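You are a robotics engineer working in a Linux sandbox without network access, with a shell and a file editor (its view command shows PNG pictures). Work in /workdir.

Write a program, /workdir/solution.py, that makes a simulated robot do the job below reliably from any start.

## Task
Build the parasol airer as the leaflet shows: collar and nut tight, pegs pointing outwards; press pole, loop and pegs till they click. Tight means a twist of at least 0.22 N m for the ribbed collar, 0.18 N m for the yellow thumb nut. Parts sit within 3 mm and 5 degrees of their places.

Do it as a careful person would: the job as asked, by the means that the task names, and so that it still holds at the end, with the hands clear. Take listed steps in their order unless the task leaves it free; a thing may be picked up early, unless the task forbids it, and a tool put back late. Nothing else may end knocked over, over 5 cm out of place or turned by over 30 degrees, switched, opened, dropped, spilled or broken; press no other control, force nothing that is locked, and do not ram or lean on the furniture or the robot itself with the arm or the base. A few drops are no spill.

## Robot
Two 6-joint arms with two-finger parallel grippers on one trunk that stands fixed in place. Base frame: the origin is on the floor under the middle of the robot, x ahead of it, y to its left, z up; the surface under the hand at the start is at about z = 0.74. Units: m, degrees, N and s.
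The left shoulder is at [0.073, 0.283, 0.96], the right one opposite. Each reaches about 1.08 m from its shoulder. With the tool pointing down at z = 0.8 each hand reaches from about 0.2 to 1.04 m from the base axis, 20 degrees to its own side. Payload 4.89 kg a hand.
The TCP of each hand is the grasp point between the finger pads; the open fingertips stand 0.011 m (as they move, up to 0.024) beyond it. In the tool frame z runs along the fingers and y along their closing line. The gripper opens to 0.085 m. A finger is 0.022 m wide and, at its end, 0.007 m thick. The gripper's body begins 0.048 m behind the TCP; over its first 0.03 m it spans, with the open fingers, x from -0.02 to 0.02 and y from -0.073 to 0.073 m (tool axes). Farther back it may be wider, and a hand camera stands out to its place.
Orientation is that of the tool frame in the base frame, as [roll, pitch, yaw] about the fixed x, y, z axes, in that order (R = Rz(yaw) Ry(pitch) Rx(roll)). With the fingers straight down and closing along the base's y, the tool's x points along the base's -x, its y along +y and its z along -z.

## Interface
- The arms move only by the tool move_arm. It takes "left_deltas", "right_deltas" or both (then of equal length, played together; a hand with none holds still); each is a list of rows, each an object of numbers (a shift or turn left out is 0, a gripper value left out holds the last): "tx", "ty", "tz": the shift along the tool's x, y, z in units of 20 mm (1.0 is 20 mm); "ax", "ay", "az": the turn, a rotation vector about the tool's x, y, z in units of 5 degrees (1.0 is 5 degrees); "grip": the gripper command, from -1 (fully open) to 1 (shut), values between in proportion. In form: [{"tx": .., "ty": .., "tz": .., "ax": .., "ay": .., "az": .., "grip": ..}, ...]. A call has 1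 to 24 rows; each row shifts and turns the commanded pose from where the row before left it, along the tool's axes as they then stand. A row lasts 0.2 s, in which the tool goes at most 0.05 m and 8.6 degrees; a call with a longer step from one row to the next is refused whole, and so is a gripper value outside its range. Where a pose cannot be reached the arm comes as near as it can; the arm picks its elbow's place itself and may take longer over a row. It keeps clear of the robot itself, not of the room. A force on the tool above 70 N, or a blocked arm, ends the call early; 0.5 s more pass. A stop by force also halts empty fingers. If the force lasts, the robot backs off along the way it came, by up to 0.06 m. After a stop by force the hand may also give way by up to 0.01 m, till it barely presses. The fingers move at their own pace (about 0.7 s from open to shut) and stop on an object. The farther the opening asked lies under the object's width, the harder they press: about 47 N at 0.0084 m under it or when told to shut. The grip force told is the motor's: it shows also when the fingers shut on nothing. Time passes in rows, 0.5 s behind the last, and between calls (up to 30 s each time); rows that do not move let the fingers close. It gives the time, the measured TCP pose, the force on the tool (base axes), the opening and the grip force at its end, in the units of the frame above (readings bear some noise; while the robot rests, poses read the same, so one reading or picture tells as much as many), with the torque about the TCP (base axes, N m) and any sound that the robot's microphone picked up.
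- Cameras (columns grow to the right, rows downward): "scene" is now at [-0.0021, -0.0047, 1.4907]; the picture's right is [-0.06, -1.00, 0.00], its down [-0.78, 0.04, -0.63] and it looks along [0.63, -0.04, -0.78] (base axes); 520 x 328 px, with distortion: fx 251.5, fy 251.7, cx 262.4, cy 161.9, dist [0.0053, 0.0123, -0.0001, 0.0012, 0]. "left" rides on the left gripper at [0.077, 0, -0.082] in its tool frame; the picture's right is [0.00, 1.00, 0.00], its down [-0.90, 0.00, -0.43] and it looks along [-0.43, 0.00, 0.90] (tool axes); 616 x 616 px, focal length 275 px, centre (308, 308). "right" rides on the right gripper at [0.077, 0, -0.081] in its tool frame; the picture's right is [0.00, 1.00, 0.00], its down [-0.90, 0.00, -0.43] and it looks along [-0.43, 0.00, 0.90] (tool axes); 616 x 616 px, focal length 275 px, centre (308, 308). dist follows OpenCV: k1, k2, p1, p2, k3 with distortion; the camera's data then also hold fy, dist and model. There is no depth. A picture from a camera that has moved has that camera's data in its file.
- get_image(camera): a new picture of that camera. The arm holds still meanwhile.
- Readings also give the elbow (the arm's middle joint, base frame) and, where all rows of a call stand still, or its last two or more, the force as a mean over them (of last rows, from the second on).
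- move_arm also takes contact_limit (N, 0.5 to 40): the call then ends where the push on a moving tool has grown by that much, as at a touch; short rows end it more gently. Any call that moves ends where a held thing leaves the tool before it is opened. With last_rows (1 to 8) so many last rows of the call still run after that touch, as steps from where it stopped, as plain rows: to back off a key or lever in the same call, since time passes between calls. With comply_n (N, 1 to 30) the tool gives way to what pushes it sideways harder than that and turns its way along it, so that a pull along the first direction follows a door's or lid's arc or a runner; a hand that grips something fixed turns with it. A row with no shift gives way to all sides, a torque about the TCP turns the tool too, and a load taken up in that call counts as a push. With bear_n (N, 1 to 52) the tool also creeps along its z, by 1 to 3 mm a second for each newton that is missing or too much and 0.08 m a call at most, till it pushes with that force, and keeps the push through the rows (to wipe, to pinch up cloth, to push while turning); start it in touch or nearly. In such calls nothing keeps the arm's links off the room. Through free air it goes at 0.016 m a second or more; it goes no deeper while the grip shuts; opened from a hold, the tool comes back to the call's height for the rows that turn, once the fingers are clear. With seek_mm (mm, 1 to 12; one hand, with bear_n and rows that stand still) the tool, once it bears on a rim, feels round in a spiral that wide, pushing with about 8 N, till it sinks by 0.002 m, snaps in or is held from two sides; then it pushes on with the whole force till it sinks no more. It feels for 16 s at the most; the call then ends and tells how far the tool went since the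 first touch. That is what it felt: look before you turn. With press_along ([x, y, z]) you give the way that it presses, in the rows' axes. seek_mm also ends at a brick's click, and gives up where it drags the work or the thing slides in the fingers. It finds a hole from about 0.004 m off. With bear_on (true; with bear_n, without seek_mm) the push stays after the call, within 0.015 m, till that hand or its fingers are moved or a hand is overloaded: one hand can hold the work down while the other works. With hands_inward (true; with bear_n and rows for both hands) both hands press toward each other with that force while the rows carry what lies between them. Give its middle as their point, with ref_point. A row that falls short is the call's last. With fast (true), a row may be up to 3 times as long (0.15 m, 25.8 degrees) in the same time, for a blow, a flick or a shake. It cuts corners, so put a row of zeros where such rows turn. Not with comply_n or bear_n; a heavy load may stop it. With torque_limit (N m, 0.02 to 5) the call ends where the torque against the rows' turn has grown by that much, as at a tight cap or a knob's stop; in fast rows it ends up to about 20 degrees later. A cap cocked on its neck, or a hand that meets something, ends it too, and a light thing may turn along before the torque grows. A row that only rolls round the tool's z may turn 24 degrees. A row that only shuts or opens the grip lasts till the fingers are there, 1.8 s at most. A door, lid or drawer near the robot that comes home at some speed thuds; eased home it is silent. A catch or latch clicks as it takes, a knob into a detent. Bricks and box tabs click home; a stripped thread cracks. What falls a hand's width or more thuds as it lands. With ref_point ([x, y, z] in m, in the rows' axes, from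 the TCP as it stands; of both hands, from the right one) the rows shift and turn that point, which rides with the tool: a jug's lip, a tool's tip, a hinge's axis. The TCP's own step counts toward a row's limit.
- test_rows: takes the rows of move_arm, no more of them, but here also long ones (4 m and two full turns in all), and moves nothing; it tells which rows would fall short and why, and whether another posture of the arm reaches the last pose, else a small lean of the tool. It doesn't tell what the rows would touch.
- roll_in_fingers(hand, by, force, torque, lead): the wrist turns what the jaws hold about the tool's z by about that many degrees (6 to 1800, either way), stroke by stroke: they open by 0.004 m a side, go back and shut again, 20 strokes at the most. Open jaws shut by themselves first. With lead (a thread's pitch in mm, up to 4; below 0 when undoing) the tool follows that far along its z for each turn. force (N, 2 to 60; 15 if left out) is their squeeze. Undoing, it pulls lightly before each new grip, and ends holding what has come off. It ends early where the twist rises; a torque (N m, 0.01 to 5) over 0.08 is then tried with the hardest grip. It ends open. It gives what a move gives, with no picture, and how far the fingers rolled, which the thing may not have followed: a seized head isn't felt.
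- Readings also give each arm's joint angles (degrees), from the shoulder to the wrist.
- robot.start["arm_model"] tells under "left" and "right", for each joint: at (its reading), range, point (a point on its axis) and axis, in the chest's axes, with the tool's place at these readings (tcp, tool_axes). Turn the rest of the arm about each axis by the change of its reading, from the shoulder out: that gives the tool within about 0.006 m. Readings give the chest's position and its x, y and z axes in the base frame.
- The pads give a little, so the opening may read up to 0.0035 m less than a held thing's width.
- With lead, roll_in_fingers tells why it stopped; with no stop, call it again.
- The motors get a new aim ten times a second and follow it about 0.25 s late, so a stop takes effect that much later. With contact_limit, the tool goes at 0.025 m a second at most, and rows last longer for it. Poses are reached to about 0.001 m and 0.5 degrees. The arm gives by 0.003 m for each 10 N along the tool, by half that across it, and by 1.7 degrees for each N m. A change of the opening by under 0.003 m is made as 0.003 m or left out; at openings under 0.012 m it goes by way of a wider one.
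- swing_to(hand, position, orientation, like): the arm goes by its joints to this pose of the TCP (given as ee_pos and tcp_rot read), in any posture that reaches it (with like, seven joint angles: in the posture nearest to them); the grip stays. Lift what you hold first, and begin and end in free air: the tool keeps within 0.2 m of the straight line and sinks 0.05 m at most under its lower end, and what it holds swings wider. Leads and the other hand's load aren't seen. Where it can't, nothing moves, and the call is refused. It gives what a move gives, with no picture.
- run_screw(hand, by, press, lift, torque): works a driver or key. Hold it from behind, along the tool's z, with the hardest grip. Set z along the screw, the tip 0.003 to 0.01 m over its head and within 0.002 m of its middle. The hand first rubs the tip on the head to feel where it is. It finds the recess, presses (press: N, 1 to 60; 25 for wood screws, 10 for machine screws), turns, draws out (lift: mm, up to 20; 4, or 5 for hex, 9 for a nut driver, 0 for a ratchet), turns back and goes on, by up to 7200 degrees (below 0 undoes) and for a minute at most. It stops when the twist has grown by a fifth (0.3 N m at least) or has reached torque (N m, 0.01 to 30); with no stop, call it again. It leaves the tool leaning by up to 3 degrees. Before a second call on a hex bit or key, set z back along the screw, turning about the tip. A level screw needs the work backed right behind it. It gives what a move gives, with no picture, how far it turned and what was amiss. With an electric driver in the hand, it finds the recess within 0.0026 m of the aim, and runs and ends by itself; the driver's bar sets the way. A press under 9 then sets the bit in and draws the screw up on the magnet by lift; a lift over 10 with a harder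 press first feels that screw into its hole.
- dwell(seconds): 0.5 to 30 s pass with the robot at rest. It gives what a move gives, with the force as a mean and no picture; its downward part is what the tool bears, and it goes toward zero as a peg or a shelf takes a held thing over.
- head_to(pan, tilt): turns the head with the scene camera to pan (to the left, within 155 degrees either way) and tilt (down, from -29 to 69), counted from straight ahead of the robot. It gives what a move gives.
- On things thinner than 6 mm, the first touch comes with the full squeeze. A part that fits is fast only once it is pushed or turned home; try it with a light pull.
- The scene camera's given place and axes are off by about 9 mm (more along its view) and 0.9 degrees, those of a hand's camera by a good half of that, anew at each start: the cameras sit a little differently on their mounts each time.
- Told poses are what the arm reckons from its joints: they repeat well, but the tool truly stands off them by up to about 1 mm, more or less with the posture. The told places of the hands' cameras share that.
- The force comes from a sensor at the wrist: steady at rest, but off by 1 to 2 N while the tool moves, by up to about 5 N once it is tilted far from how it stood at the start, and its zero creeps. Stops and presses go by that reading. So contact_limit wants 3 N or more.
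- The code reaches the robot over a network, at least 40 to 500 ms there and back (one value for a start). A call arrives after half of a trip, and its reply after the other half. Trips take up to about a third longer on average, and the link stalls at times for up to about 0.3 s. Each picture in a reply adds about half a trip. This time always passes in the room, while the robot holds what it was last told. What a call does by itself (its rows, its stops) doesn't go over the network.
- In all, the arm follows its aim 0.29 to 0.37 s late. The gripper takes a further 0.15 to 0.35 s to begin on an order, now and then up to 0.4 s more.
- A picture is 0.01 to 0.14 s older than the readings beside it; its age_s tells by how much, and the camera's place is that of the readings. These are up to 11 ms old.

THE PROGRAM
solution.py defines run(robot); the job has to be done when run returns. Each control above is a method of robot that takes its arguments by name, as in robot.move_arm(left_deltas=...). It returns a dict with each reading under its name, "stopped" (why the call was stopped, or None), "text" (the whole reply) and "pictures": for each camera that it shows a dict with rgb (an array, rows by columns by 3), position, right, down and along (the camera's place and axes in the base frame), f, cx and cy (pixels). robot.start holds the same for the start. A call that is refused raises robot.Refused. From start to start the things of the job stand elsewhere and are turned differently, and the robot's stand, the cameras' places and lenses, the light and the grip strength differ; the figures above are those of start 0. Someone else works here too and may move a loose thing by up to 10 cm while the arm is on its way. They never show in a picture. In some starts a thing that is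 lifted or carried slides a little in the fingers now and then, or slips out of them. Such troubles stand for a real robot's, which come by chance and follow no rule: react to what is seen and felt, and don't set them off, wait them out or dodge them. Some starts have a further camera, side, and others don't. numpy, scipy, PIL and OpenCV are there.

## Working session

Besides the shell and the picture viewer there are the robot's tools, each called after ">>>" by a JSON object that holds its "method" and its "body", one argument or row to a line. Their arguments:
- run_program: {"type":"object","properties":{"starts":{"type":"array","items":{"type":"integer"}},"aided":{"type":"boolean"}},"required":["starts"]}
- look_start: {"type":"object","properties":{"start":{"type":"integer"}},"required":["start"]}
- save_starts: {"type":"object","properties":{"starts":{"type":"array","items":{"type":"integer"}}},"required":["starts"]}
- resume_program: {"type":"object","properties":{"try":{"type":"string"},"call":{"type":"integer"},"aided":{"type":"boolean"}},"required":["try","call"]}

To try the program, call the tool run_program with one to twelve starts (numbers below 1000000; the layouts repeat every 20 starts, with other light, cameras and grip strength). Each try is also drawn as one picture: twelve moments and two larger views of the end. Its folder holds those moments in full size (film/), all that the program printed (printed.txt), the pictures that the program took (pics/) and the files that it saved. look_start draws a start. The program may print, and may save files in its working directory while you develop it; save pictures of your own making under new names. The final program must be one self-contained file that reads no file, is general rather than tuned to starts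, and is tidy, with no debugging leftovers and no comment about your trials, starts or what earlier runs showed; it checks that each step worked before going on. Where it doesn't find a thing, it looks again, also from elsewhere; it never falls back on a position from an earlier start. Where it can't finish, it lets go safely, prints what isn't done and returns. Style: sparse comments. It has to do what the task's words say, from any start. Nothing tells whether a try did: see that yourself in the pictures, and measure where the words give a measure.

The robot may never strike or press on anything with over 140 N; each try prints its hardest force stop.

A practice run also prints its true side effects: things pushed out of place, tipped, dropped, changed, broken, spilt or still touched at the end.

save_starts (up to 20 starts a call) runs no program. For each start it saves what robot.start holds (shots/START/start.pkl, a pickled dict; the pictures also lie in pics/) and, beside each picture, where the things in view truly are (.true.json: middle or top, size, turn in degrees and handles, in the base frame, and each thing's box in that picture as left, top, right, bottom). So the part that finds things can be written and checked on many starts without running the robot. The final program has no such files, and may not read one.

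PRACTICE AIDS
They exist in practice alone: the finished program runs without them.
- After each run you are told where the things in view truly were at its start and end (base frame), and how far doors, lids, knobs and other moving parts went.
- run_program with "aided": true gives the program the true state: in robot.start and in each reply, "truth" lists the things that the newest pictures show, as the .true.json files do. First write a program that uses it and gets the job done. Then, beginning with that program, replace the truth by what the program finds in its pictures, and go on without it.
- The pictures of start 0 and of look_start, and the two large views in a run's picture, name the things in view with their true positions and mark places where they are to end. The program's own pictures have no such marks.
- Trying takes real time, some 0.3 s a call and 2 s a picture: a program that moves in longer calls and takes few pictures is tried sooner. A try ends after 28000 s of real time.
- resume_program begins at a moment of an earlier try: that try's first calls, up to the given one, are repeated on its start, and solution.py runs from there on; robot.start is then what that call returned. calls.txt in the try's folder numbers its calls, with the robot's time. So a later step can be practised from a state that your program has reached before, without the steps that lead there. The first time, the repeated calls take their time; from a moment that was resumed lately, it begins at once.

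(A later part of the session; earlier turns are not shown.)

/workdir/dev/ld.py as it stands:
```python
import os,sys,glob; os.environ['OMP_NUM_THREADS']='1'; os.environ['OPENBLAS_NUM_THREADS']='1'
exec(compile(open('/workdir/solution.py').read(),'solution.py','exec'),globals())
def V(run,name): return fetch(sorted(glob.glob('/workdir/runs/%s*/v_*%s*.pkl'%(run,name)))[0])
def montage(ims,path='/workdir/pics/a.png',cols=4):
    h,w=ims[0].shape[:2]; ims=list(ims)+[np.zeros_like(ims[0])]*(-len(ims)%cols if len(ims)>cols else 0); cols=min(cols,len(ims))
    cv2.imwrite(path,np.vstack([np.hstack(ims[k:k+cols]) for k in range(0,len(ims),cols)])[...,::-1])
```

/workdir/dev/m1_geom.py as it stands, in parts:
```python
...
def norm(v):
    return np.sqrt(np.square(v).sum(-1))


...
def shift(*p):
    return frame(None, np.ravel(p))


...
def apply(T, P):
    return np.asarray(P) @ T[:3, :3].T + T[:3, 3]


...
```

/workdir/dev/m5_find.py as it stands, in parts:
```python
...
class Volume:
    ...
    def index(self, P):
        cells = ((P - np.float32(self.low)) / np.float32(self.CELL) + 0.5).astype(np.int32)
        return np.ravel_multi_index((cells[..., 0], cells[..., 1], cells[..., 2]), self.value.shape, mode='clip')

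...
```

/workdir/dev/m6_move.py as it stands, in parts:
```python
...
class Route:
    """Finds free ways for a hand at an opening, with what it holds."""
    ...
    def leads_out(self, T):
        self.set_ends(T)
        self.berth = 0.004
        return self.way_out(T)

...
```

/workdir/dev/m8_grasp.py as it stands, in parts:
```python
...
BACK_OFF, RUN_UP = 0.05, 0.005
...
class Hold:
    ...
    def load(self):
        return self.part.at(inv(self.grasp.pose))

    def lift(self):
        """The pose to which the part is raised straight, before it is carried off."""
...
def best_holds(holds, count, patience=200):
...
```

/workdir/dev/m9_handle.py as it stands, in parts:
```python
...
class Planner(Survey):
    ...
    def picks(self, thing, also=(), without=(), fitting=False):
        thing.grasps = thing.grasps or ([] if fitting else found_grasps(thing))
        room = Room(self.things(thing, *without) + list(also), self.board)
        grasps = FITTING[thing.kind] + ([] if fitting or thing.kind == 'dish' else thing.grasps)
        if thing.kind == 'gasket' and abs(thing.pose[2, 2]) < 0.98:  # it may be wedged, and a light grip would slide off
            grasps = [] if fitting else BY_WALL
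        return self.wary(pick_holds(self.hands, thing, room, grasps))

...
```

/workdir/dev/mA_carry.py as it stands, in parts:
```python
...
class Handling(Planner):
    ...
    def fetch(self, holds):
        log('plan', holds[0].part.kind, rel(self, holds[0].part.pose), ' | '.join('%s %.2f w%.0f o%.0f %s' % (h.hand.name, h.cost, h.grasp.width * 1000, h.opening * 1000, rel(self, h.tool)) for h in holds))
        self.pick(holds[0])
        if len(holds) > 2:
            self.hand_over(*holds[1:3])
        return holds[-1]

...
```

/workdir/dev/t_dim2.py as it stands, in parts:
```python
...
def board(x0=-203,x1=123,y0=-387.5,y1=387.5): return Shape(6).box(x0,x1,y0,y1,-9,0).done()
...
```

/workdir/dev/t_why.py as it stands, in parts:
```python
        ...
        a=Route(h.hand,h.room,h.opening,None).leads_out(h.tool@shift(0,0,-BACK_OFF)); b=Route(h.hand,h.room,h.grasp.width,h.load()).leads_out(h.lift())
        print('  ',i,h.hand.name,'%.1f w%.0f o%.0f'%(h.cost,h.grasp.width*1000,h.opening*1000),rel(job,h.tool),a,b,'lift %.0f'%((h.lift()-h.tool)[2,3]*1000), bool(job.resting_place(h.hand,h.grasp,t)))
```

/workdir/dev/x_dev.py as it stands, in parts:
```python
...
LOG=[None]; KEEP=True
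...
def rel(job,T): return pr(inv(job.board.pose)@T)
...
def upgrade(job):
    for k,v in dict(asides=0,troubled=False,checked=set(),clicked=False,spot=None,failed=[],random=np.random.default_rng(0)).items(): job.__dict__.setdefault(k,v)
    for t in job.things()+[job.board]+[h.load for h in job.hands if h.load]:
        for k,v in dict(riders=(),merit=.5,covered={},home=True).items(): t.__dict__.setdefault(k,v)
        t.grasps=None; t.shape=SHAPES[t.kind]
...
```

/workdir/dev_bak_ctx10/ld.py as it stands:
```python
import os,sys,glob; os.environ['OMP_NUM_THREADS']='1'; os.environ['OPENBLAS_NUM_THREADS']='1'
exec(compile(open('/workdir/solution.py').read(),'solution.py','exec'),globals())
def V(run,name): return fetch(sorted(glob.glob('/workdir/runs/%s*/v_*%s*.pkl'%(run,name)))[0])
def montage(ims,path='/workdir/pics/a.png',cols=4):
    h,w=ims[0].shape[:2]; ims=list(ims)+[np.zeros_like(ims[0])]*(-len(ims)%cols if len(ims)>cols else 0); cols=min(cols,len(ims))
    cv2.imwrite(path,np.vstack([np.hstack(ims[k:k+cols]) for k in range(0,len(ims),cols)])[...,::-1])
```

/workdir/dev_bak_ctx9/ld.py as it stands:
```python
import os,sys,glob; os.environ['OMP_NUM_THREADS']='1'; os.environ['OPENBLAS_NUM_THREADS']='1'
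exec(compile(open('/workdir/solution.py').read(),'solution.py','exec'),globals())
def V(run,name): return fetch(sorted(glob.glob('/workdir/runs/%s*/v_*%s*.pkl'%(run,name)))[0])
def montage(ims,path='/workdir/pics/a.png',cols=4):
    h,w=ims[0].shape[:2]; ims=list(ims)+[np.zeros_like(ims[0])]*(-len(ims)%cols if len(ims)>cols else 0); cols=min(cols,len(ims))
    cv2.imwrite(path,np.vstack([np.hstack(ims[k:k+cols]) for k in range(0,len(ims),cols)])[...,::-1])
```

View /workdir/pics/a.png

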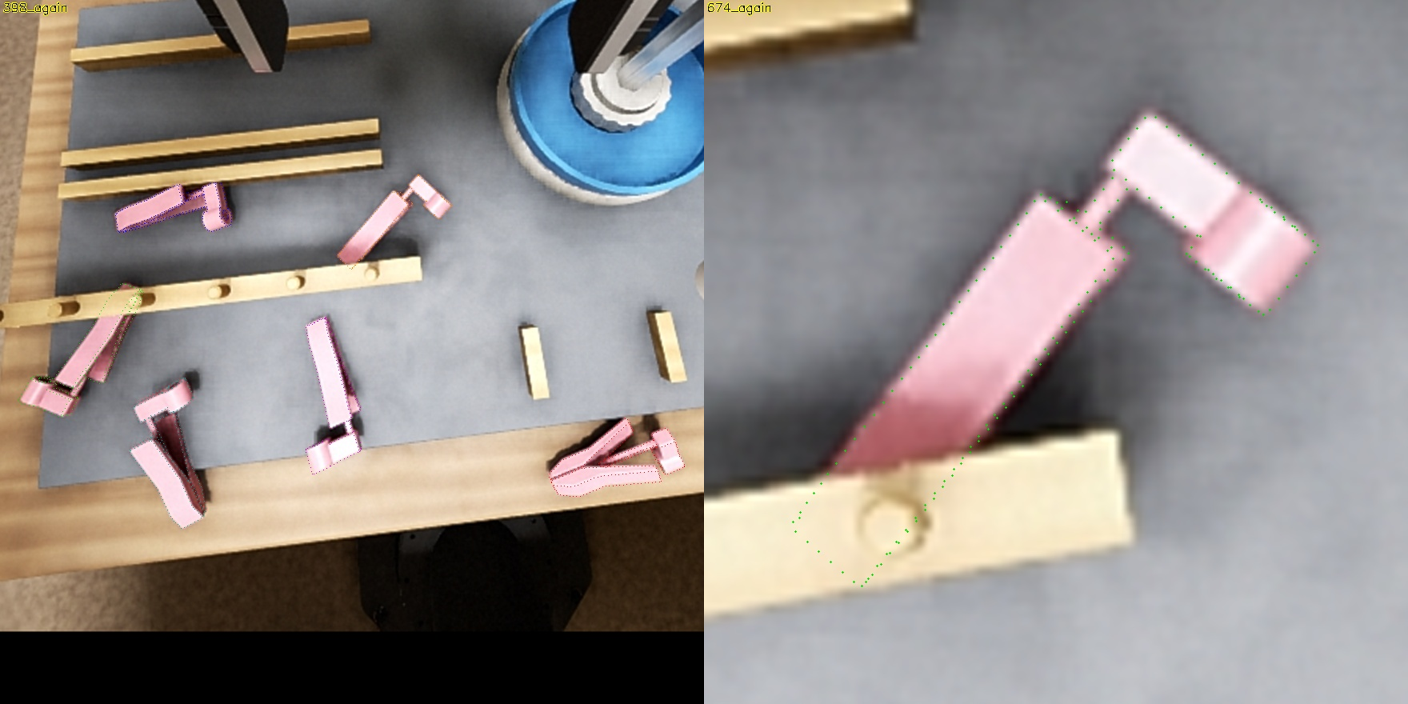

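```bash
cd /workdir/dev; sed -n 60,150p m6_move.py; cat > t_noway.py <<'E'
from ld import *
LOG[0]=sys.stdout
for ck in sys.argv[1:]:
    job,n=fetch('/workdir/runs/030_start74/ck_%s.pkl'%ck); upgrade(job); B=job.board.pose
    t=min(job.loose,key=lambda t:norm(t.middle-apply(B,(-.08,.155,.012))))
    P=job.picks(t); print(ck,len(t.grasps),len(P),sum(p.cost<np.inf for p in P))
    for h in best_holds(P,8,2000):
        t0=time.time()
        a=Route(h.hand,h.room,h.opening,None).leads_out(h.tool@shift(0,0,-BACK_OFF)); b=Route(h.hand,h.room,h.grasp.width,h.load()).leads_out(h.lift())
        print(h.hand.name,'%.2f'%h.cost,sorted(p.cost for p in P).index(h.cost),rel(job,h.tool),'lift %.0f'%((h.lift()-h.tool)[2,3]*1000),a and len(a),b and len(b),'%.0fs'%(time.time()-t0))
E
python3 t_noway.py 398 600 2>&1 | cut -c1-140
```

```text
        self.tree, self.columns = cKDTree(self.points[::5, :3]), self.points[np.argsort(self.points[:, 1])].T.copy()
        self.filled = np.zeros(self.GRID, bool)
        self.filled.flat[self.cells(self.points[:, :3])] = True
        self.filled[[0, -1]] = self.filled[:, [0, -1]] = self.filled[..., -1] = False

    def cells(self, P):
        cells = ((P - np.float32(self.board.pose[:3, 3] - (0.35, 0.55, 0.02))) * 400).astype(np.int32)
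        return np.ravel_multi_index(cells.T, self.GRID, mode='clip')

    def surely_blocks(self, T, gap):
        """A quick first test of a gripper's pose."""
        body = gripper(gap)
        if self.floor(apply(T, body.hull)) < 0.5 * MM:
            return True
        inside = np.vstack([body.points[::3] - 2 * MM * body.skin[::3, 3:], CAMERA_HOUSING.points[::3]])
        return self.filled.ravel()[self.cells(apply(T, inside))].any()

    def floor(self, P):
        local = apply(inv(self.board.pose), P)
        over = self.board.shape.distance(local * [1, 1, 0]) < 0.002
        return np.min(local[:, 2] + np.where(over, 0, 9 * MM))

    def around(self, thing):
        """The points near a thing, in its own axes, and the berth that each wants."""
        corners, back = apply(thing.pose, thing.shape.hull), np.float32(inv(thing.pose))
        low, high = np.float32(corners.min(0) - self.FAR), np.float32(corners.max(0) + self.FAR)
        x, y, z, _ = near = self.columns[:, slice(*np.searchsorted(self.columns[1], (low[1], high[1])))]
        near = near[:, (x > low[0]) & (x < high[0]) & (z > low[2]) & (z < high[2])]
        P = back[:3, :3] @ near[:3] + back[:3, 3:]
        inside = np.all((P > thing.shape.hull.min(0)[:, None] - self.FAR) & (P < thing.shape.hull.max(0)[:, None] + self.FAR), 0)
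        return P[:, inside].T, near[3, inside]

    def gap_to(self, thing):
        least = min(self.FAR, self.floor(apply(thing.pose, thing.shape.hull)))
        if np.all(self.tree.query(apply(thing.pose, thing.shape.centres), distance_upper_bound=0.3)[0] > thing.shape.radii + 0.035):
            return least
        P, berth = self.around(thing)
        if thing.kind == 'hand':
            berth = berth + 3 * MM * (P[:, 2] < -0.03)
        return np.min(thing.shape.distance(P) - berth, initial=least)

    def clearance(self, hand, T, gap, least_leeway=LEEWAY):
        balls, leeway = hand.links(T)
        if leeway < least_leeway:
            return -1
        least = min(np.min(self.tree.query(balls[:, :3], distance_upper_bound=0.12)[0] - balls[:, 3]),
                    np.min(balls[:, 2] - balls[:, 3]) - self.board.pose[2, 3]) - 0.008
        own = np.vstack([balls, lifted(apply(T, [(0, 0, -0.02), (0, 0, -0.07), (0.05, 0, -0.1), (0, 0, -0.12)]), 0.06)])
        least = np.min(norm(own[:, None, :3] - self.balls[:, :3]) - own[:, None, 3] - self.balls[:, 3] - 0.015, initial=least)
        for thing in hand.body(T, gap):
            if least > -0.004:
                least = min(least, self.gap_to(thing))
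        return least


class Route:
    """Finds free ways for a hand at an opening, with what it holds."""

    def __init__(self, hand, room, gap, load):
        self.hand, self.room, self.gap, self.load = hand, room, gap, load
        self.ends, self.known, self.berth, self.leeway = [], {}, 0.008, LEEWAY
        self.random = np.random.default_rng(0)

    def gaps(self, T):
        return np.array([self.room.clearance(self.hand, T, self.gap, self.leeway),
                         self.room.gap_to(self.load.at(T @ self.load.pose)) if self.load else Room.FAR])

    def free(self, A, B):
        """Whether the straight way is free; near its ends a way may be as tight as they are."""
        key = A.tobytes(), B.tobytes(), self.berth
            pose, length, degrees = self.hand.arm.between(A, B)
            s, span, free = 0, max(length + 0.15 * np.radians(degrees), 1e-6), True
            while free and s < 1:
                T = pose(s)
                need = np.min([np.maximum(at, -0.004) - 0.001 + 15 * self.berth * norm(T[:3, 3] - E[:3, 3]) for E, at in self.ends], 0)
                gaps = self.gaps(T)
                free, s = np.all(gaps >= np.minimum(need, self.berth)), s + max(gaps.min(), 0.004) / span
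            self.known[key] = free

    def raised(self, T, z, back=0.0):
        T = T @ shift(0, 0, -back)
        return shift(0, 0, max(0, z - T[2, 3])) @ T

    def way_out(self, T):
        """Poses from T on, the last of them with open air above it."""
        sky, paths = self.room.board.pose[2, 3] + 0.3, [[T]]
        if self.free(T, self.raised(T, sky)):
            return [T]
        for _ in range(260):
398 2754 232 217
right 3.49 0 (-77.8 118.1 30.9) (163.9 -53.9 54.0) lift 28 5 6 1s
right 3.50 1 (-78.8 116.6 28.5) (163.9 -53.9 54.0) lift 32 4 None 1s
right 3.53 2 (-77.1 117.8 27.1) (163.9 -53.9 54.0) lift 32 5 None 1s
right 3.62 3 (-79.5 116.9 32.4) (163.9 -53.9 54.0) lift 28 4 4 0s
right 3.68 4 (-76.1 119.2 29.5) (163.9 -53.9 54.0) lift 0 4 None 1s
right 3.79 5 (-80.5 115.5 29.9) (163.9 -53.9 54.0) lift 32 4 12 1s
right 4.14 6 (-78.5 118.3 34.8) (163.9 -53.9 54.0) lift 28 5 None 1s
right 4.23 7 (-76.8 119.5 33.4) (163.9 -53.9 54.0) lift 4 5 8 1s
600 2754 266 250
right 1.49 0 (-83.5 112.6 31.8) (-168.0 39.4 -130.6) lift 0 7 None 1s
left 1.53 1 (-83.5 112.6 31.8) (-168.0 39.4 -130.6) lift 0 7 None 1s
right 1.71 2 (-81.8 113.6 29.6) (-168.0 39.4 -130.6) lift 0 5 None 1s
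left 1.74 3 (-81.8 113.6 29.6) (-168.0 39.4 -130.6) lift 0 5 None 1s
right 1.79 4 (-84.9 111.8 33.7) (-168.0 39.4 -130.6) lift 4 7 None 1s
left 1.83 5 (-84.9 111.8 33.7) (-168.0 39.4 -130.6) lift 4 7 None 1s
right 1.88 6 (-82.0 114.4 33.7) (-168.0 39.4 -130.6) lift 0 7 None 1s
left 1.91 7 (-82.0 114.4 33.7) (-168.0 39.4 -130.6) lift 0 7 None 1s
```

```bash
cd /workdir/dev && wc -l m*.py && cat m6_move.py
```

```text
   166 m1_geom.py
   150 m2_shape.py
   127 m3_parts.py
   291 m4_see.py
   275 m5_find.py
   335 m6_move.py
   135 m7_survey.py
   208 m8_grasp.py
   162 m9_handle.py
   167 mA_carry.py
   348 mB_build.py
   149 mC_job.py
    27 meas.py
    34 mklay.py
    51 mock.py
    10 mont.py
  2635 total
from m5_find import *


# ---------------------------------------------------------------- moving the hands

class Trouble(Exception):
    """A step did not work out; it may be tried again."""
    weight = 1


class Missing(Trouble):
    weight = 4


class Hand:
    CHAIN = np.vstack([np.linspace(*np.eye(6)[k:k + 2], n) for k, n in enumerate((4, 4, 5, 12, 12))])
    RADII = np.repeat((0.048, 0.058, 0.06, 0.058, 0.07), (4, 4, 5, 12, 12))

    def __init__(self, start, name):
        self.name, self.side = name, 1 if name == 'left' else -1
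        self.arm = Kinematics(start['arm_model'][name], np.array(start['chest position']))
        self.offset, self.load = np.zeros(3), None
        self.read(start)
        self.aim = self.pose
        picture = start['pictures'][name]
        self.told = self.mount = inv(self.pose) @ frame(camera_axes(picture), picture['position'])

    def read(self, reply):
        R = Rotation.from_euler('xyz', reply[self.name + '_tcp_rot'], degrees=True).as_matrix()
        self.pose = frame(R, reply[self.name + '_ee_pos'] + self.offset)
        self.gap, self.squeeze = reply[self.name + '_finger_gap'], reply[self.name + '_grip_force']
        self.joints = list(map(float, reply[self.name + '_joint angles']))
        self.force, self.moment = np.array(reply[self.name + '_ft_force']), np.array(reply[self.name + '_moment'])

    def body(self, T=None, gap=None):
        T = self.pose if T is None else T
        return [Thing('hand', T, gripper(self.gap if gap is None else gap)), Thing('hand', T, CAMERA_HOUSING)]

    def held(self, T=None):
        return [self.load.at((self.pose if T is None else T) @ self.load.pose)] if self.load else []

    def links(self, T):
        """Balls (x, y, z, radius) that cover the arm from the wrist to the shoulder, and the arm's leeway."""
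        q = self.arm.solve(T)
        balls = self.CHAIN @ [apply(T, -0.16 * Z), q['w'], q['p5'], q['p4'], q['elbow'], self.arm.shoulder]
        tool = apply(T, [(0, 0, 0), (0, 0, -0.06), (0.03, 0, -0.12)])
        folded = np.min(norm(balls[13:, None] - tool) - self.RADII[13:, None])
        return np.column_stack([balls, self.RADII]), min(q['leeway'], 470 * (folded - 0.07))


class Room:
    """What a hand has to keep clear of."""
    FAR, GRID = 0.02, (280, 440, 130)
    BERTH = dict(leaflet=0.004, hand=0.004)

    def __init__(self, things, board, balls=np.zeros((0, 4))):
        self.board, self.balls = board, balls
        parts = [lifted(apply(t.pose, t.shape.points), self.BERTH.get(t.kind, 0)) for t in things]
        self.points = np.float32(np.vstack(parts + [lifted(apply(board.pose, BOARD_EDGE), 0)]))
        self.tree, self.columns = cKDTree(self.points[::5, :3]), self.points[np.argsort(self.points[:, 1])].T.copy()
        self.filled = np.zeros(self.GRID, bool)
        self.filled.flat[self.cells(self.points[:, :3])] = True
        self.filled[[0, -1]] = self.filled[:, [0, -1]] = self.filled[..., -1] = False

    def cells(self, P):
        cells = ((P - np.float32(self.board.pose[:3, 3] - (0.35, 0.55, 0.02))) * 400).astype(np.int32)
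        return np.ravel_multi_index(cells.T, self.GRID, mode='clip')

    def surely_blocks(self, T, gap):
        """A quick first test of a gripper's pose."""
        body = gripper(gap)
        if self.floor(apply(T, body.hull)) < 0.5 * MM:
            return True
        inside = np.vstack([body.points[::3] - 2 * MM * body.skin[::3, 3:], CAMERA_HOUSING.points[::3]])
        return self.filled.ravel()[self.cells(apply(T, inside))].any()

    def floor(self, P):
        local = apply(inv(self.board.pose), P)
        over = self.board.shape.distance(local * [1, 1, 0]) < 0.002
        return np.min(local[:, 2] + np.where(over, 0, 9 * MM))

    def around(self, thing):
        """The points near a thing, in its own axes, and the berth that each wants."""
        corners, back = apply(thing.pose, thing.shape.hull), np.float32(inv(thing.pose))
        low, high = np.float32(corners.min(0) - self.FAR), np.float32(corners.max(0) + self.FAR)
        x, y, z, _ = near = self.columns[:, slice(*np.searchsorted(self.columns[1], (low[1], high[1])))]
        near = near[:, (x > low[0]) & (x < high[0]) & (z > low[2]) & (z < high[2])]
        P = back[:3, :3] @ near[:3] + back[:3, 3:]
        inside = np.all((P > thing.shape.hull.min(0)[:, None] - self.FAR) & (P < thing.shape.hull.max(0)[:, None] + self.FAR), 0)
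        return P[:, inside].T, near[3, inside]

    def gap_to(self, thing):
        least = min(self.FAR, self.floor(apply(thing.pose, thing.shape.hull)))
        if np.all(self.tree.query(apply(thing.pose, thing.shape.centres), distance_upper_bound=0.3)[0] > thing.shape.radii + 0.035):
            return least
        P, berth = self.around(thing)
        if thing.kind == 'hand':
            berth = berth + 3 * MM * (P[:, 2] < -0.03)
        return np.min(thing.shape.distance(P) - berth, initial=least)

    def clearance(self, hand, T, gap, least_leeway=LEEWAY):
        balls, leeway = hand.links(T)
        if leeway < least_leeway:
            return -1
        least = min(np.min(self.tree.query(balls[:, :3], distance_upper_bound=0.12)[0] - balls[:, 3]),
                    np.min(balls[:, 2] - balls[:, 3]) - self.board.pose[2, 3]) - 0.008
        own = np.vstack([balls, lifted(apply(T, [(0, 0, -0.02), (0, 0, -0.07), (0.05, 0, -0.1), (0, 0, -0.12)]), 0.06)])
        least = np.min(norm(own[:, None, :3] - self.balls[:, :3]) - own[:, None, 3] - self.balls[:, 3] - 0.015, initial=least)
        for thing in hand.body(T, gap):
            if least > -0.004:
                least = min(least, self.gap_to(thing))
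        return least


class Route:
    """Finds free ways for a hand at an opening, with what it holds."""

    def __init__(self, hand, room, gap, load):
        self.hand, self.room, self.gap, self.load = hand, room, gap, load
        self.ends, self.known, self.berth, self.leeway = [], {}, 0.008, LEEWAY
        self.random = np.random.default_rng(0)

    def gaps(self, T):
        return np.array([self.room.clearance(self.hand, T, self.gap, self.leeway),
                         self.room.gap_to(self.load.at(T @ self.load.pose)) if self.load else Room.FAR])

    def free(self, A, B):
        """Whether the straight way is free; near its ends a way may be as tight as they are."""
        key = A.tobytes(), B.tobytes(), self.berth
            pose, length, degrees = self.hand.arm.between(A, B)
            s, span, free = 0, max(length + 0.15 * np.radians(degrees), 1e-6), True
            while free and s < 1:
                T = pose(s)
                need = np.min([np.maximum(at, -0.004) - 0.001 + 15 * self.berth * norm(T[:3, 3] - E[:3, 3]) for E, at in self.ends], 0)
                gaps = self.gaps(T)
                free, s = np.all(gaps >= np.minimum(need, self.berth)), s + max(gaps.min(), 0.004) / span
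            self.known[key] = free

    def raised(self, T, z, back=0.0):
        T = T @ shift(0, 0, -back)
        return shift(0, 0, max(0, z - T[2, 3])) @ T

    def way_out(self, T):
        """Poses from T on, the last of them with open air above it."""
        sky, paths = self.room.board.pose[2, 3] + 0.3, [[T]]
        if self.free(T, self.raised(T, sky)):
            return [T]
        for _ in range(260):
            path = paths[int(len(paths) * self.random.random() ** 0.4)]
            A, size = path[-1], self.random.choice([0.006, 0.015, 0.03])
            step = size * (self.random.normal(size=3) * [1, 1, 0.5] + 0.5 * Z - self.random.random() * A[:3, 2])
            B = shift(step) @ A @ frame(rotvec(self.random.normal(size=3) * size * self.random.choice([0, 5])))
            if self.free(A, B):
                paths.append(path + [B])
                if self.free(B, self.raised(B, sky)):
                    return paths[-1]
        return None

    def cost(self, way):
        """A way's length; with a load, ways high up near the board's edge count as much longer."""
        P = apply(inv(self.room.board.pose), np.array(way)[:, :3, 3])
        edge = np.maximum(-0.12 - P[:, 0], 0) + np.maximum(np.abs(P[:, 1]) - 0.31, 0)
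        return np.sum(norm(np.diff(P, axis=0)) + 0.02) + (60 * edge @ P[:, 2] if self.load else 0)

    def way_over(self, start, goal):
        ways = [[]]
        for z, back in itertools.product(min(start[2, 3], goal[2, 3]) + np.arange(0.03, 0.46, 0.035), (0, 0.05)):
            a, b = self.raised(start, z, back), self.raised(goal, z, back)
            ways += [[a], [b], [a, b], [a, pointing_down((a[:3, 3] + b[:3, 3]) / 2), b]]
            for _ in range(3):
                middle = self.hand.arm.between(a, b)[0](self.random.uniform(0.2, 0.8))
                middle = shift(self.random.uniform([-0.2, -0.2, 0], [0.1, 0.2, 0.05])) @ middle
                ways += [[a, middle, b], [middle, b]] if self.load else [[a, middle, b]]
        for way in sorted(([start, *way, goal] for way in ways), key=self.cost):
            if all(self.free(a, b) for a, b in zip(way, way[1:])):
                return way
        return None

    def set_ends(self, *poses):
        self.leeway = min(LEEWAY, *(self.hand.links(T)[1] - 1 for T in poses))
        self.ends = [(T, self.gaps(T)) for T in poses]

    def leads_out(self, T):
        self.set_ends(T)
        self.berth = 0.004
        return self.way_out(T)

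    def find(self, start, goal):
        """Waypoints from start to goal, or None."""
        if self.hand.links(goal)[1] < 1.5:
            return None
        self.set_ends(start, goal)
        if self.free(start, goal):
            return [goal]
        for self.berth in (0.008, 0.004, 0.004):
            out = self.way_out(start)
            back = out and self.way_out(goal)
            over = back and self.way_over(out[-1], back[-1])
            if over:
                way, k = out[:-1] + over + back[-2::-1], 0
                while k < len(way) - 2:
                    far = next(j for j in range(len(way) - 1, k, -1) if self.free(way[k], way[j]) or j == k + 1)
                    way, k = way[:k + 1] + way[far:], k + 1
                return way[1:]
        log('no route', [e[1] for e in self.ends], pr(start), pr(goal))
        return None


class Rig:
    """The robot's two hands and what they know of the table."""

    def __init__(self, robot):
        self.robot = robot
        self.left, self.right = self.hands = [Hand(robot.start, name) for name in ('left', 'right')]
        self.board, self.fixed, self.loose, self.built = None, [], [], []
        self.clicked, self.spot, self.failed, self.checked = False, None, [], set()
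        self.random = np.random.default_rng(0)

    def other(self, hand):
        return self.right if hand is self.left else self.left

    def things(self, *without):
        return [t for t in self.fixed + self.built + self.loose if t not in without]

    def room(self, hand):
        other = self.other(hand)
        return Room(self.things() + other.body() + other.held(), self.board, other.links(other.pose)[0])

    def call(self, control, **arguments):
        try:
            reply = getattr(self.robot, control)(**arguments)
        except self.robot.Refused as refusal:
            raise Trouble(f'{control} was refused: {refusal}')
        for hand in self.hands:
            hand.read(reply)
        self.clicked |= 'snap' in reply['text']
        for hand in self.hands:
            if hand.load and control == 'move_arm' and (hand.gap < MM or f'{hand.name} hand): the held thing left' in reply['text']):
                self.spot = hand.held()[0].middle
                for each in self.hands:
                    self.rest(each)
                raise Trouble(f'the {hand.load.kind} slipped in the fingers')
        return reply

    def play(self, tracks, gap=None, **options):
        """Runs the hands through lists of poses; returns the last reply."""
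        count = max(map(len, tracks.values()))
        for k in range(0, count, 24):
            rows = {}
            for hand, poses in tracks.items():
                part = (poses + poses[-1:] * count)[k:min(k + 24, count)]
                rows[hand.name + '_deltas'], hand.aim = rows_along(hand.aim, part), part[-1]
                if gap is not None and k == 0:
                    rows[hand.name + '_deltas'][0]['grip'] = float(np.clip(1 - 2 * gap / OPEN, -1, 1))
            reply = self.call('move_arm', **rows, **options)
            if reply['stopped'] or 'bear_n' in options or 'out of reach' in reply['text']:
                for hand in tracks:
                    self.rest(hand)
                break
        return reply

    def rest(self, hand, T=None):
        """Makes the pose that a hand has, or one close by, its commanded one."""
        T = hand.pose if T is None else T
        self.call('swing_to', hand=hand.name, position=(T[:3, 3] - hand.offset).tolist(), like=hand.joints,
                  orientation=Rotation.from_matrix(T[:3, :3]).as_euler('xyz', degrees=True).tolist())
        hand.aim = T

    def track(self, hand, waypoints, step, degrees):
        poses, A = [], hand.aim if apart(hand.aim, hand.pose)[0] < 0.002 else hand.pose
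        for B in waypoints:
            pose, length, spin = hand.arm.between(A, B)
            poses += [pose(s) for s in eased(max(length / step, spin / degrees))]
            A = B
        return poses

    def line(self, hand, *waypoints, step=0.02, gap=None, **options):
        return self.play({hand: self.track(hand, waypoints, step, 8)}, gap, **options)

    def grip(self, hand, gap):
        return self.play({hand: [hand.aim]}, gap)

    def travel(self, hand, goal, gap=None, room=None):
        """Takes a hand to a pose by a free way; its fingers close before it leaves, or open once it is there."""
        if gap is not None and gap < hand.gap - 0.002:
            self.grip(hand, gap)
        route = Route(hand, room or self.room(hand), hand.gap, hand.load)
        way = route.find(hand.aim, goal)
        if way is None:
            if not hand.load and hand.aim[2, 3] < self.board.pose[2, 3] + 0.3 and not route.leads_out(hand.aim):
                self.line(hand, hand.aim @ shift(0, 0, -0.04), step=0.008, contact_limit=8)
            raise Trouble(f'no free way for the {hand.name} hand')
        step, degrees = (0.045, 13) if hand.load else (0.07, 20)
        reply = self.play({hand: self.track(hand, way, step, degrees)}, fast=True)
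        distance, degrees = apart(hand.pose, goal)
        if not reply['stopped'] and (distance > 0.0015 or degrees > 0.9) and distance < 0.008 and degrees < 4:
            self.rest(hand, goal)
            distance, degrees = apart(hand.pose, goal)
        if reply['stopped'] or distance > 0.004 or degrees > 4:
            self.rest(hand)
            raise Trouble(f'the {hand.name} hand did not arrive')
        if gap is not None and gap > hand.gap + 0.002:
            self.grip(hand, gap)

    def make_room(self, hand, *poses):
        """Parks the other hand as far out as these poses of a hand need."""
        idle = self.other(hand)
        parked = idle.side * (idle.aim[1, 3] - self.board.pose[1, 3])
        for out in (0.42, 0.52, 0.62, 0.7):
            goal = pointing_down(apply(self.board.pose, (-0.1, idle.side * out, 0.27)))
            room = Room(idle.body(goal), self.board, idle.links(goal)[0])
            if out > parked - 0.02 and not any(-1 < room.clearance(hand, shift(0, 0, z) @ T, OPEN) < 0.019
                                               for T in (hand.aim, *poses) for z in (0.07, 0.14, 0.22)):
                break
        if apart(idle.aim, goal)[0] > 0.01:
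            self.travel(idle, goal)

    def snap(self, hand):
        reply = self.robot.get_image(camera=hand.name)
        picture = reply['pictures'][hand.name]
        self.clicked |= 'snap' in reply['text']
        tool = frame(camera_axes(picture) @ hand.told[:3, :3].T, hand.pose[:3, 3])
        view = View(picture, tool @ hand.mount, hand.body()[:1] + self.other(hand).body())
        view.picture = picture
        if self.board:
            view.grey = grey_of(view, self.board)
        return view


def looking_at(hand, point, distance, yaw, slant):
    """The tool pose that puts the camera at a distance from a point, slant degrees off the vertical."""
    T = pointing_down((0, 0, 0), yaw, slant - 13.5)
    return shift(point + distance * apply(turn(Z, yaw) @ turn(Y, -slant), Z) - apply(T, hand.mount[:3, 3])) @ T
```

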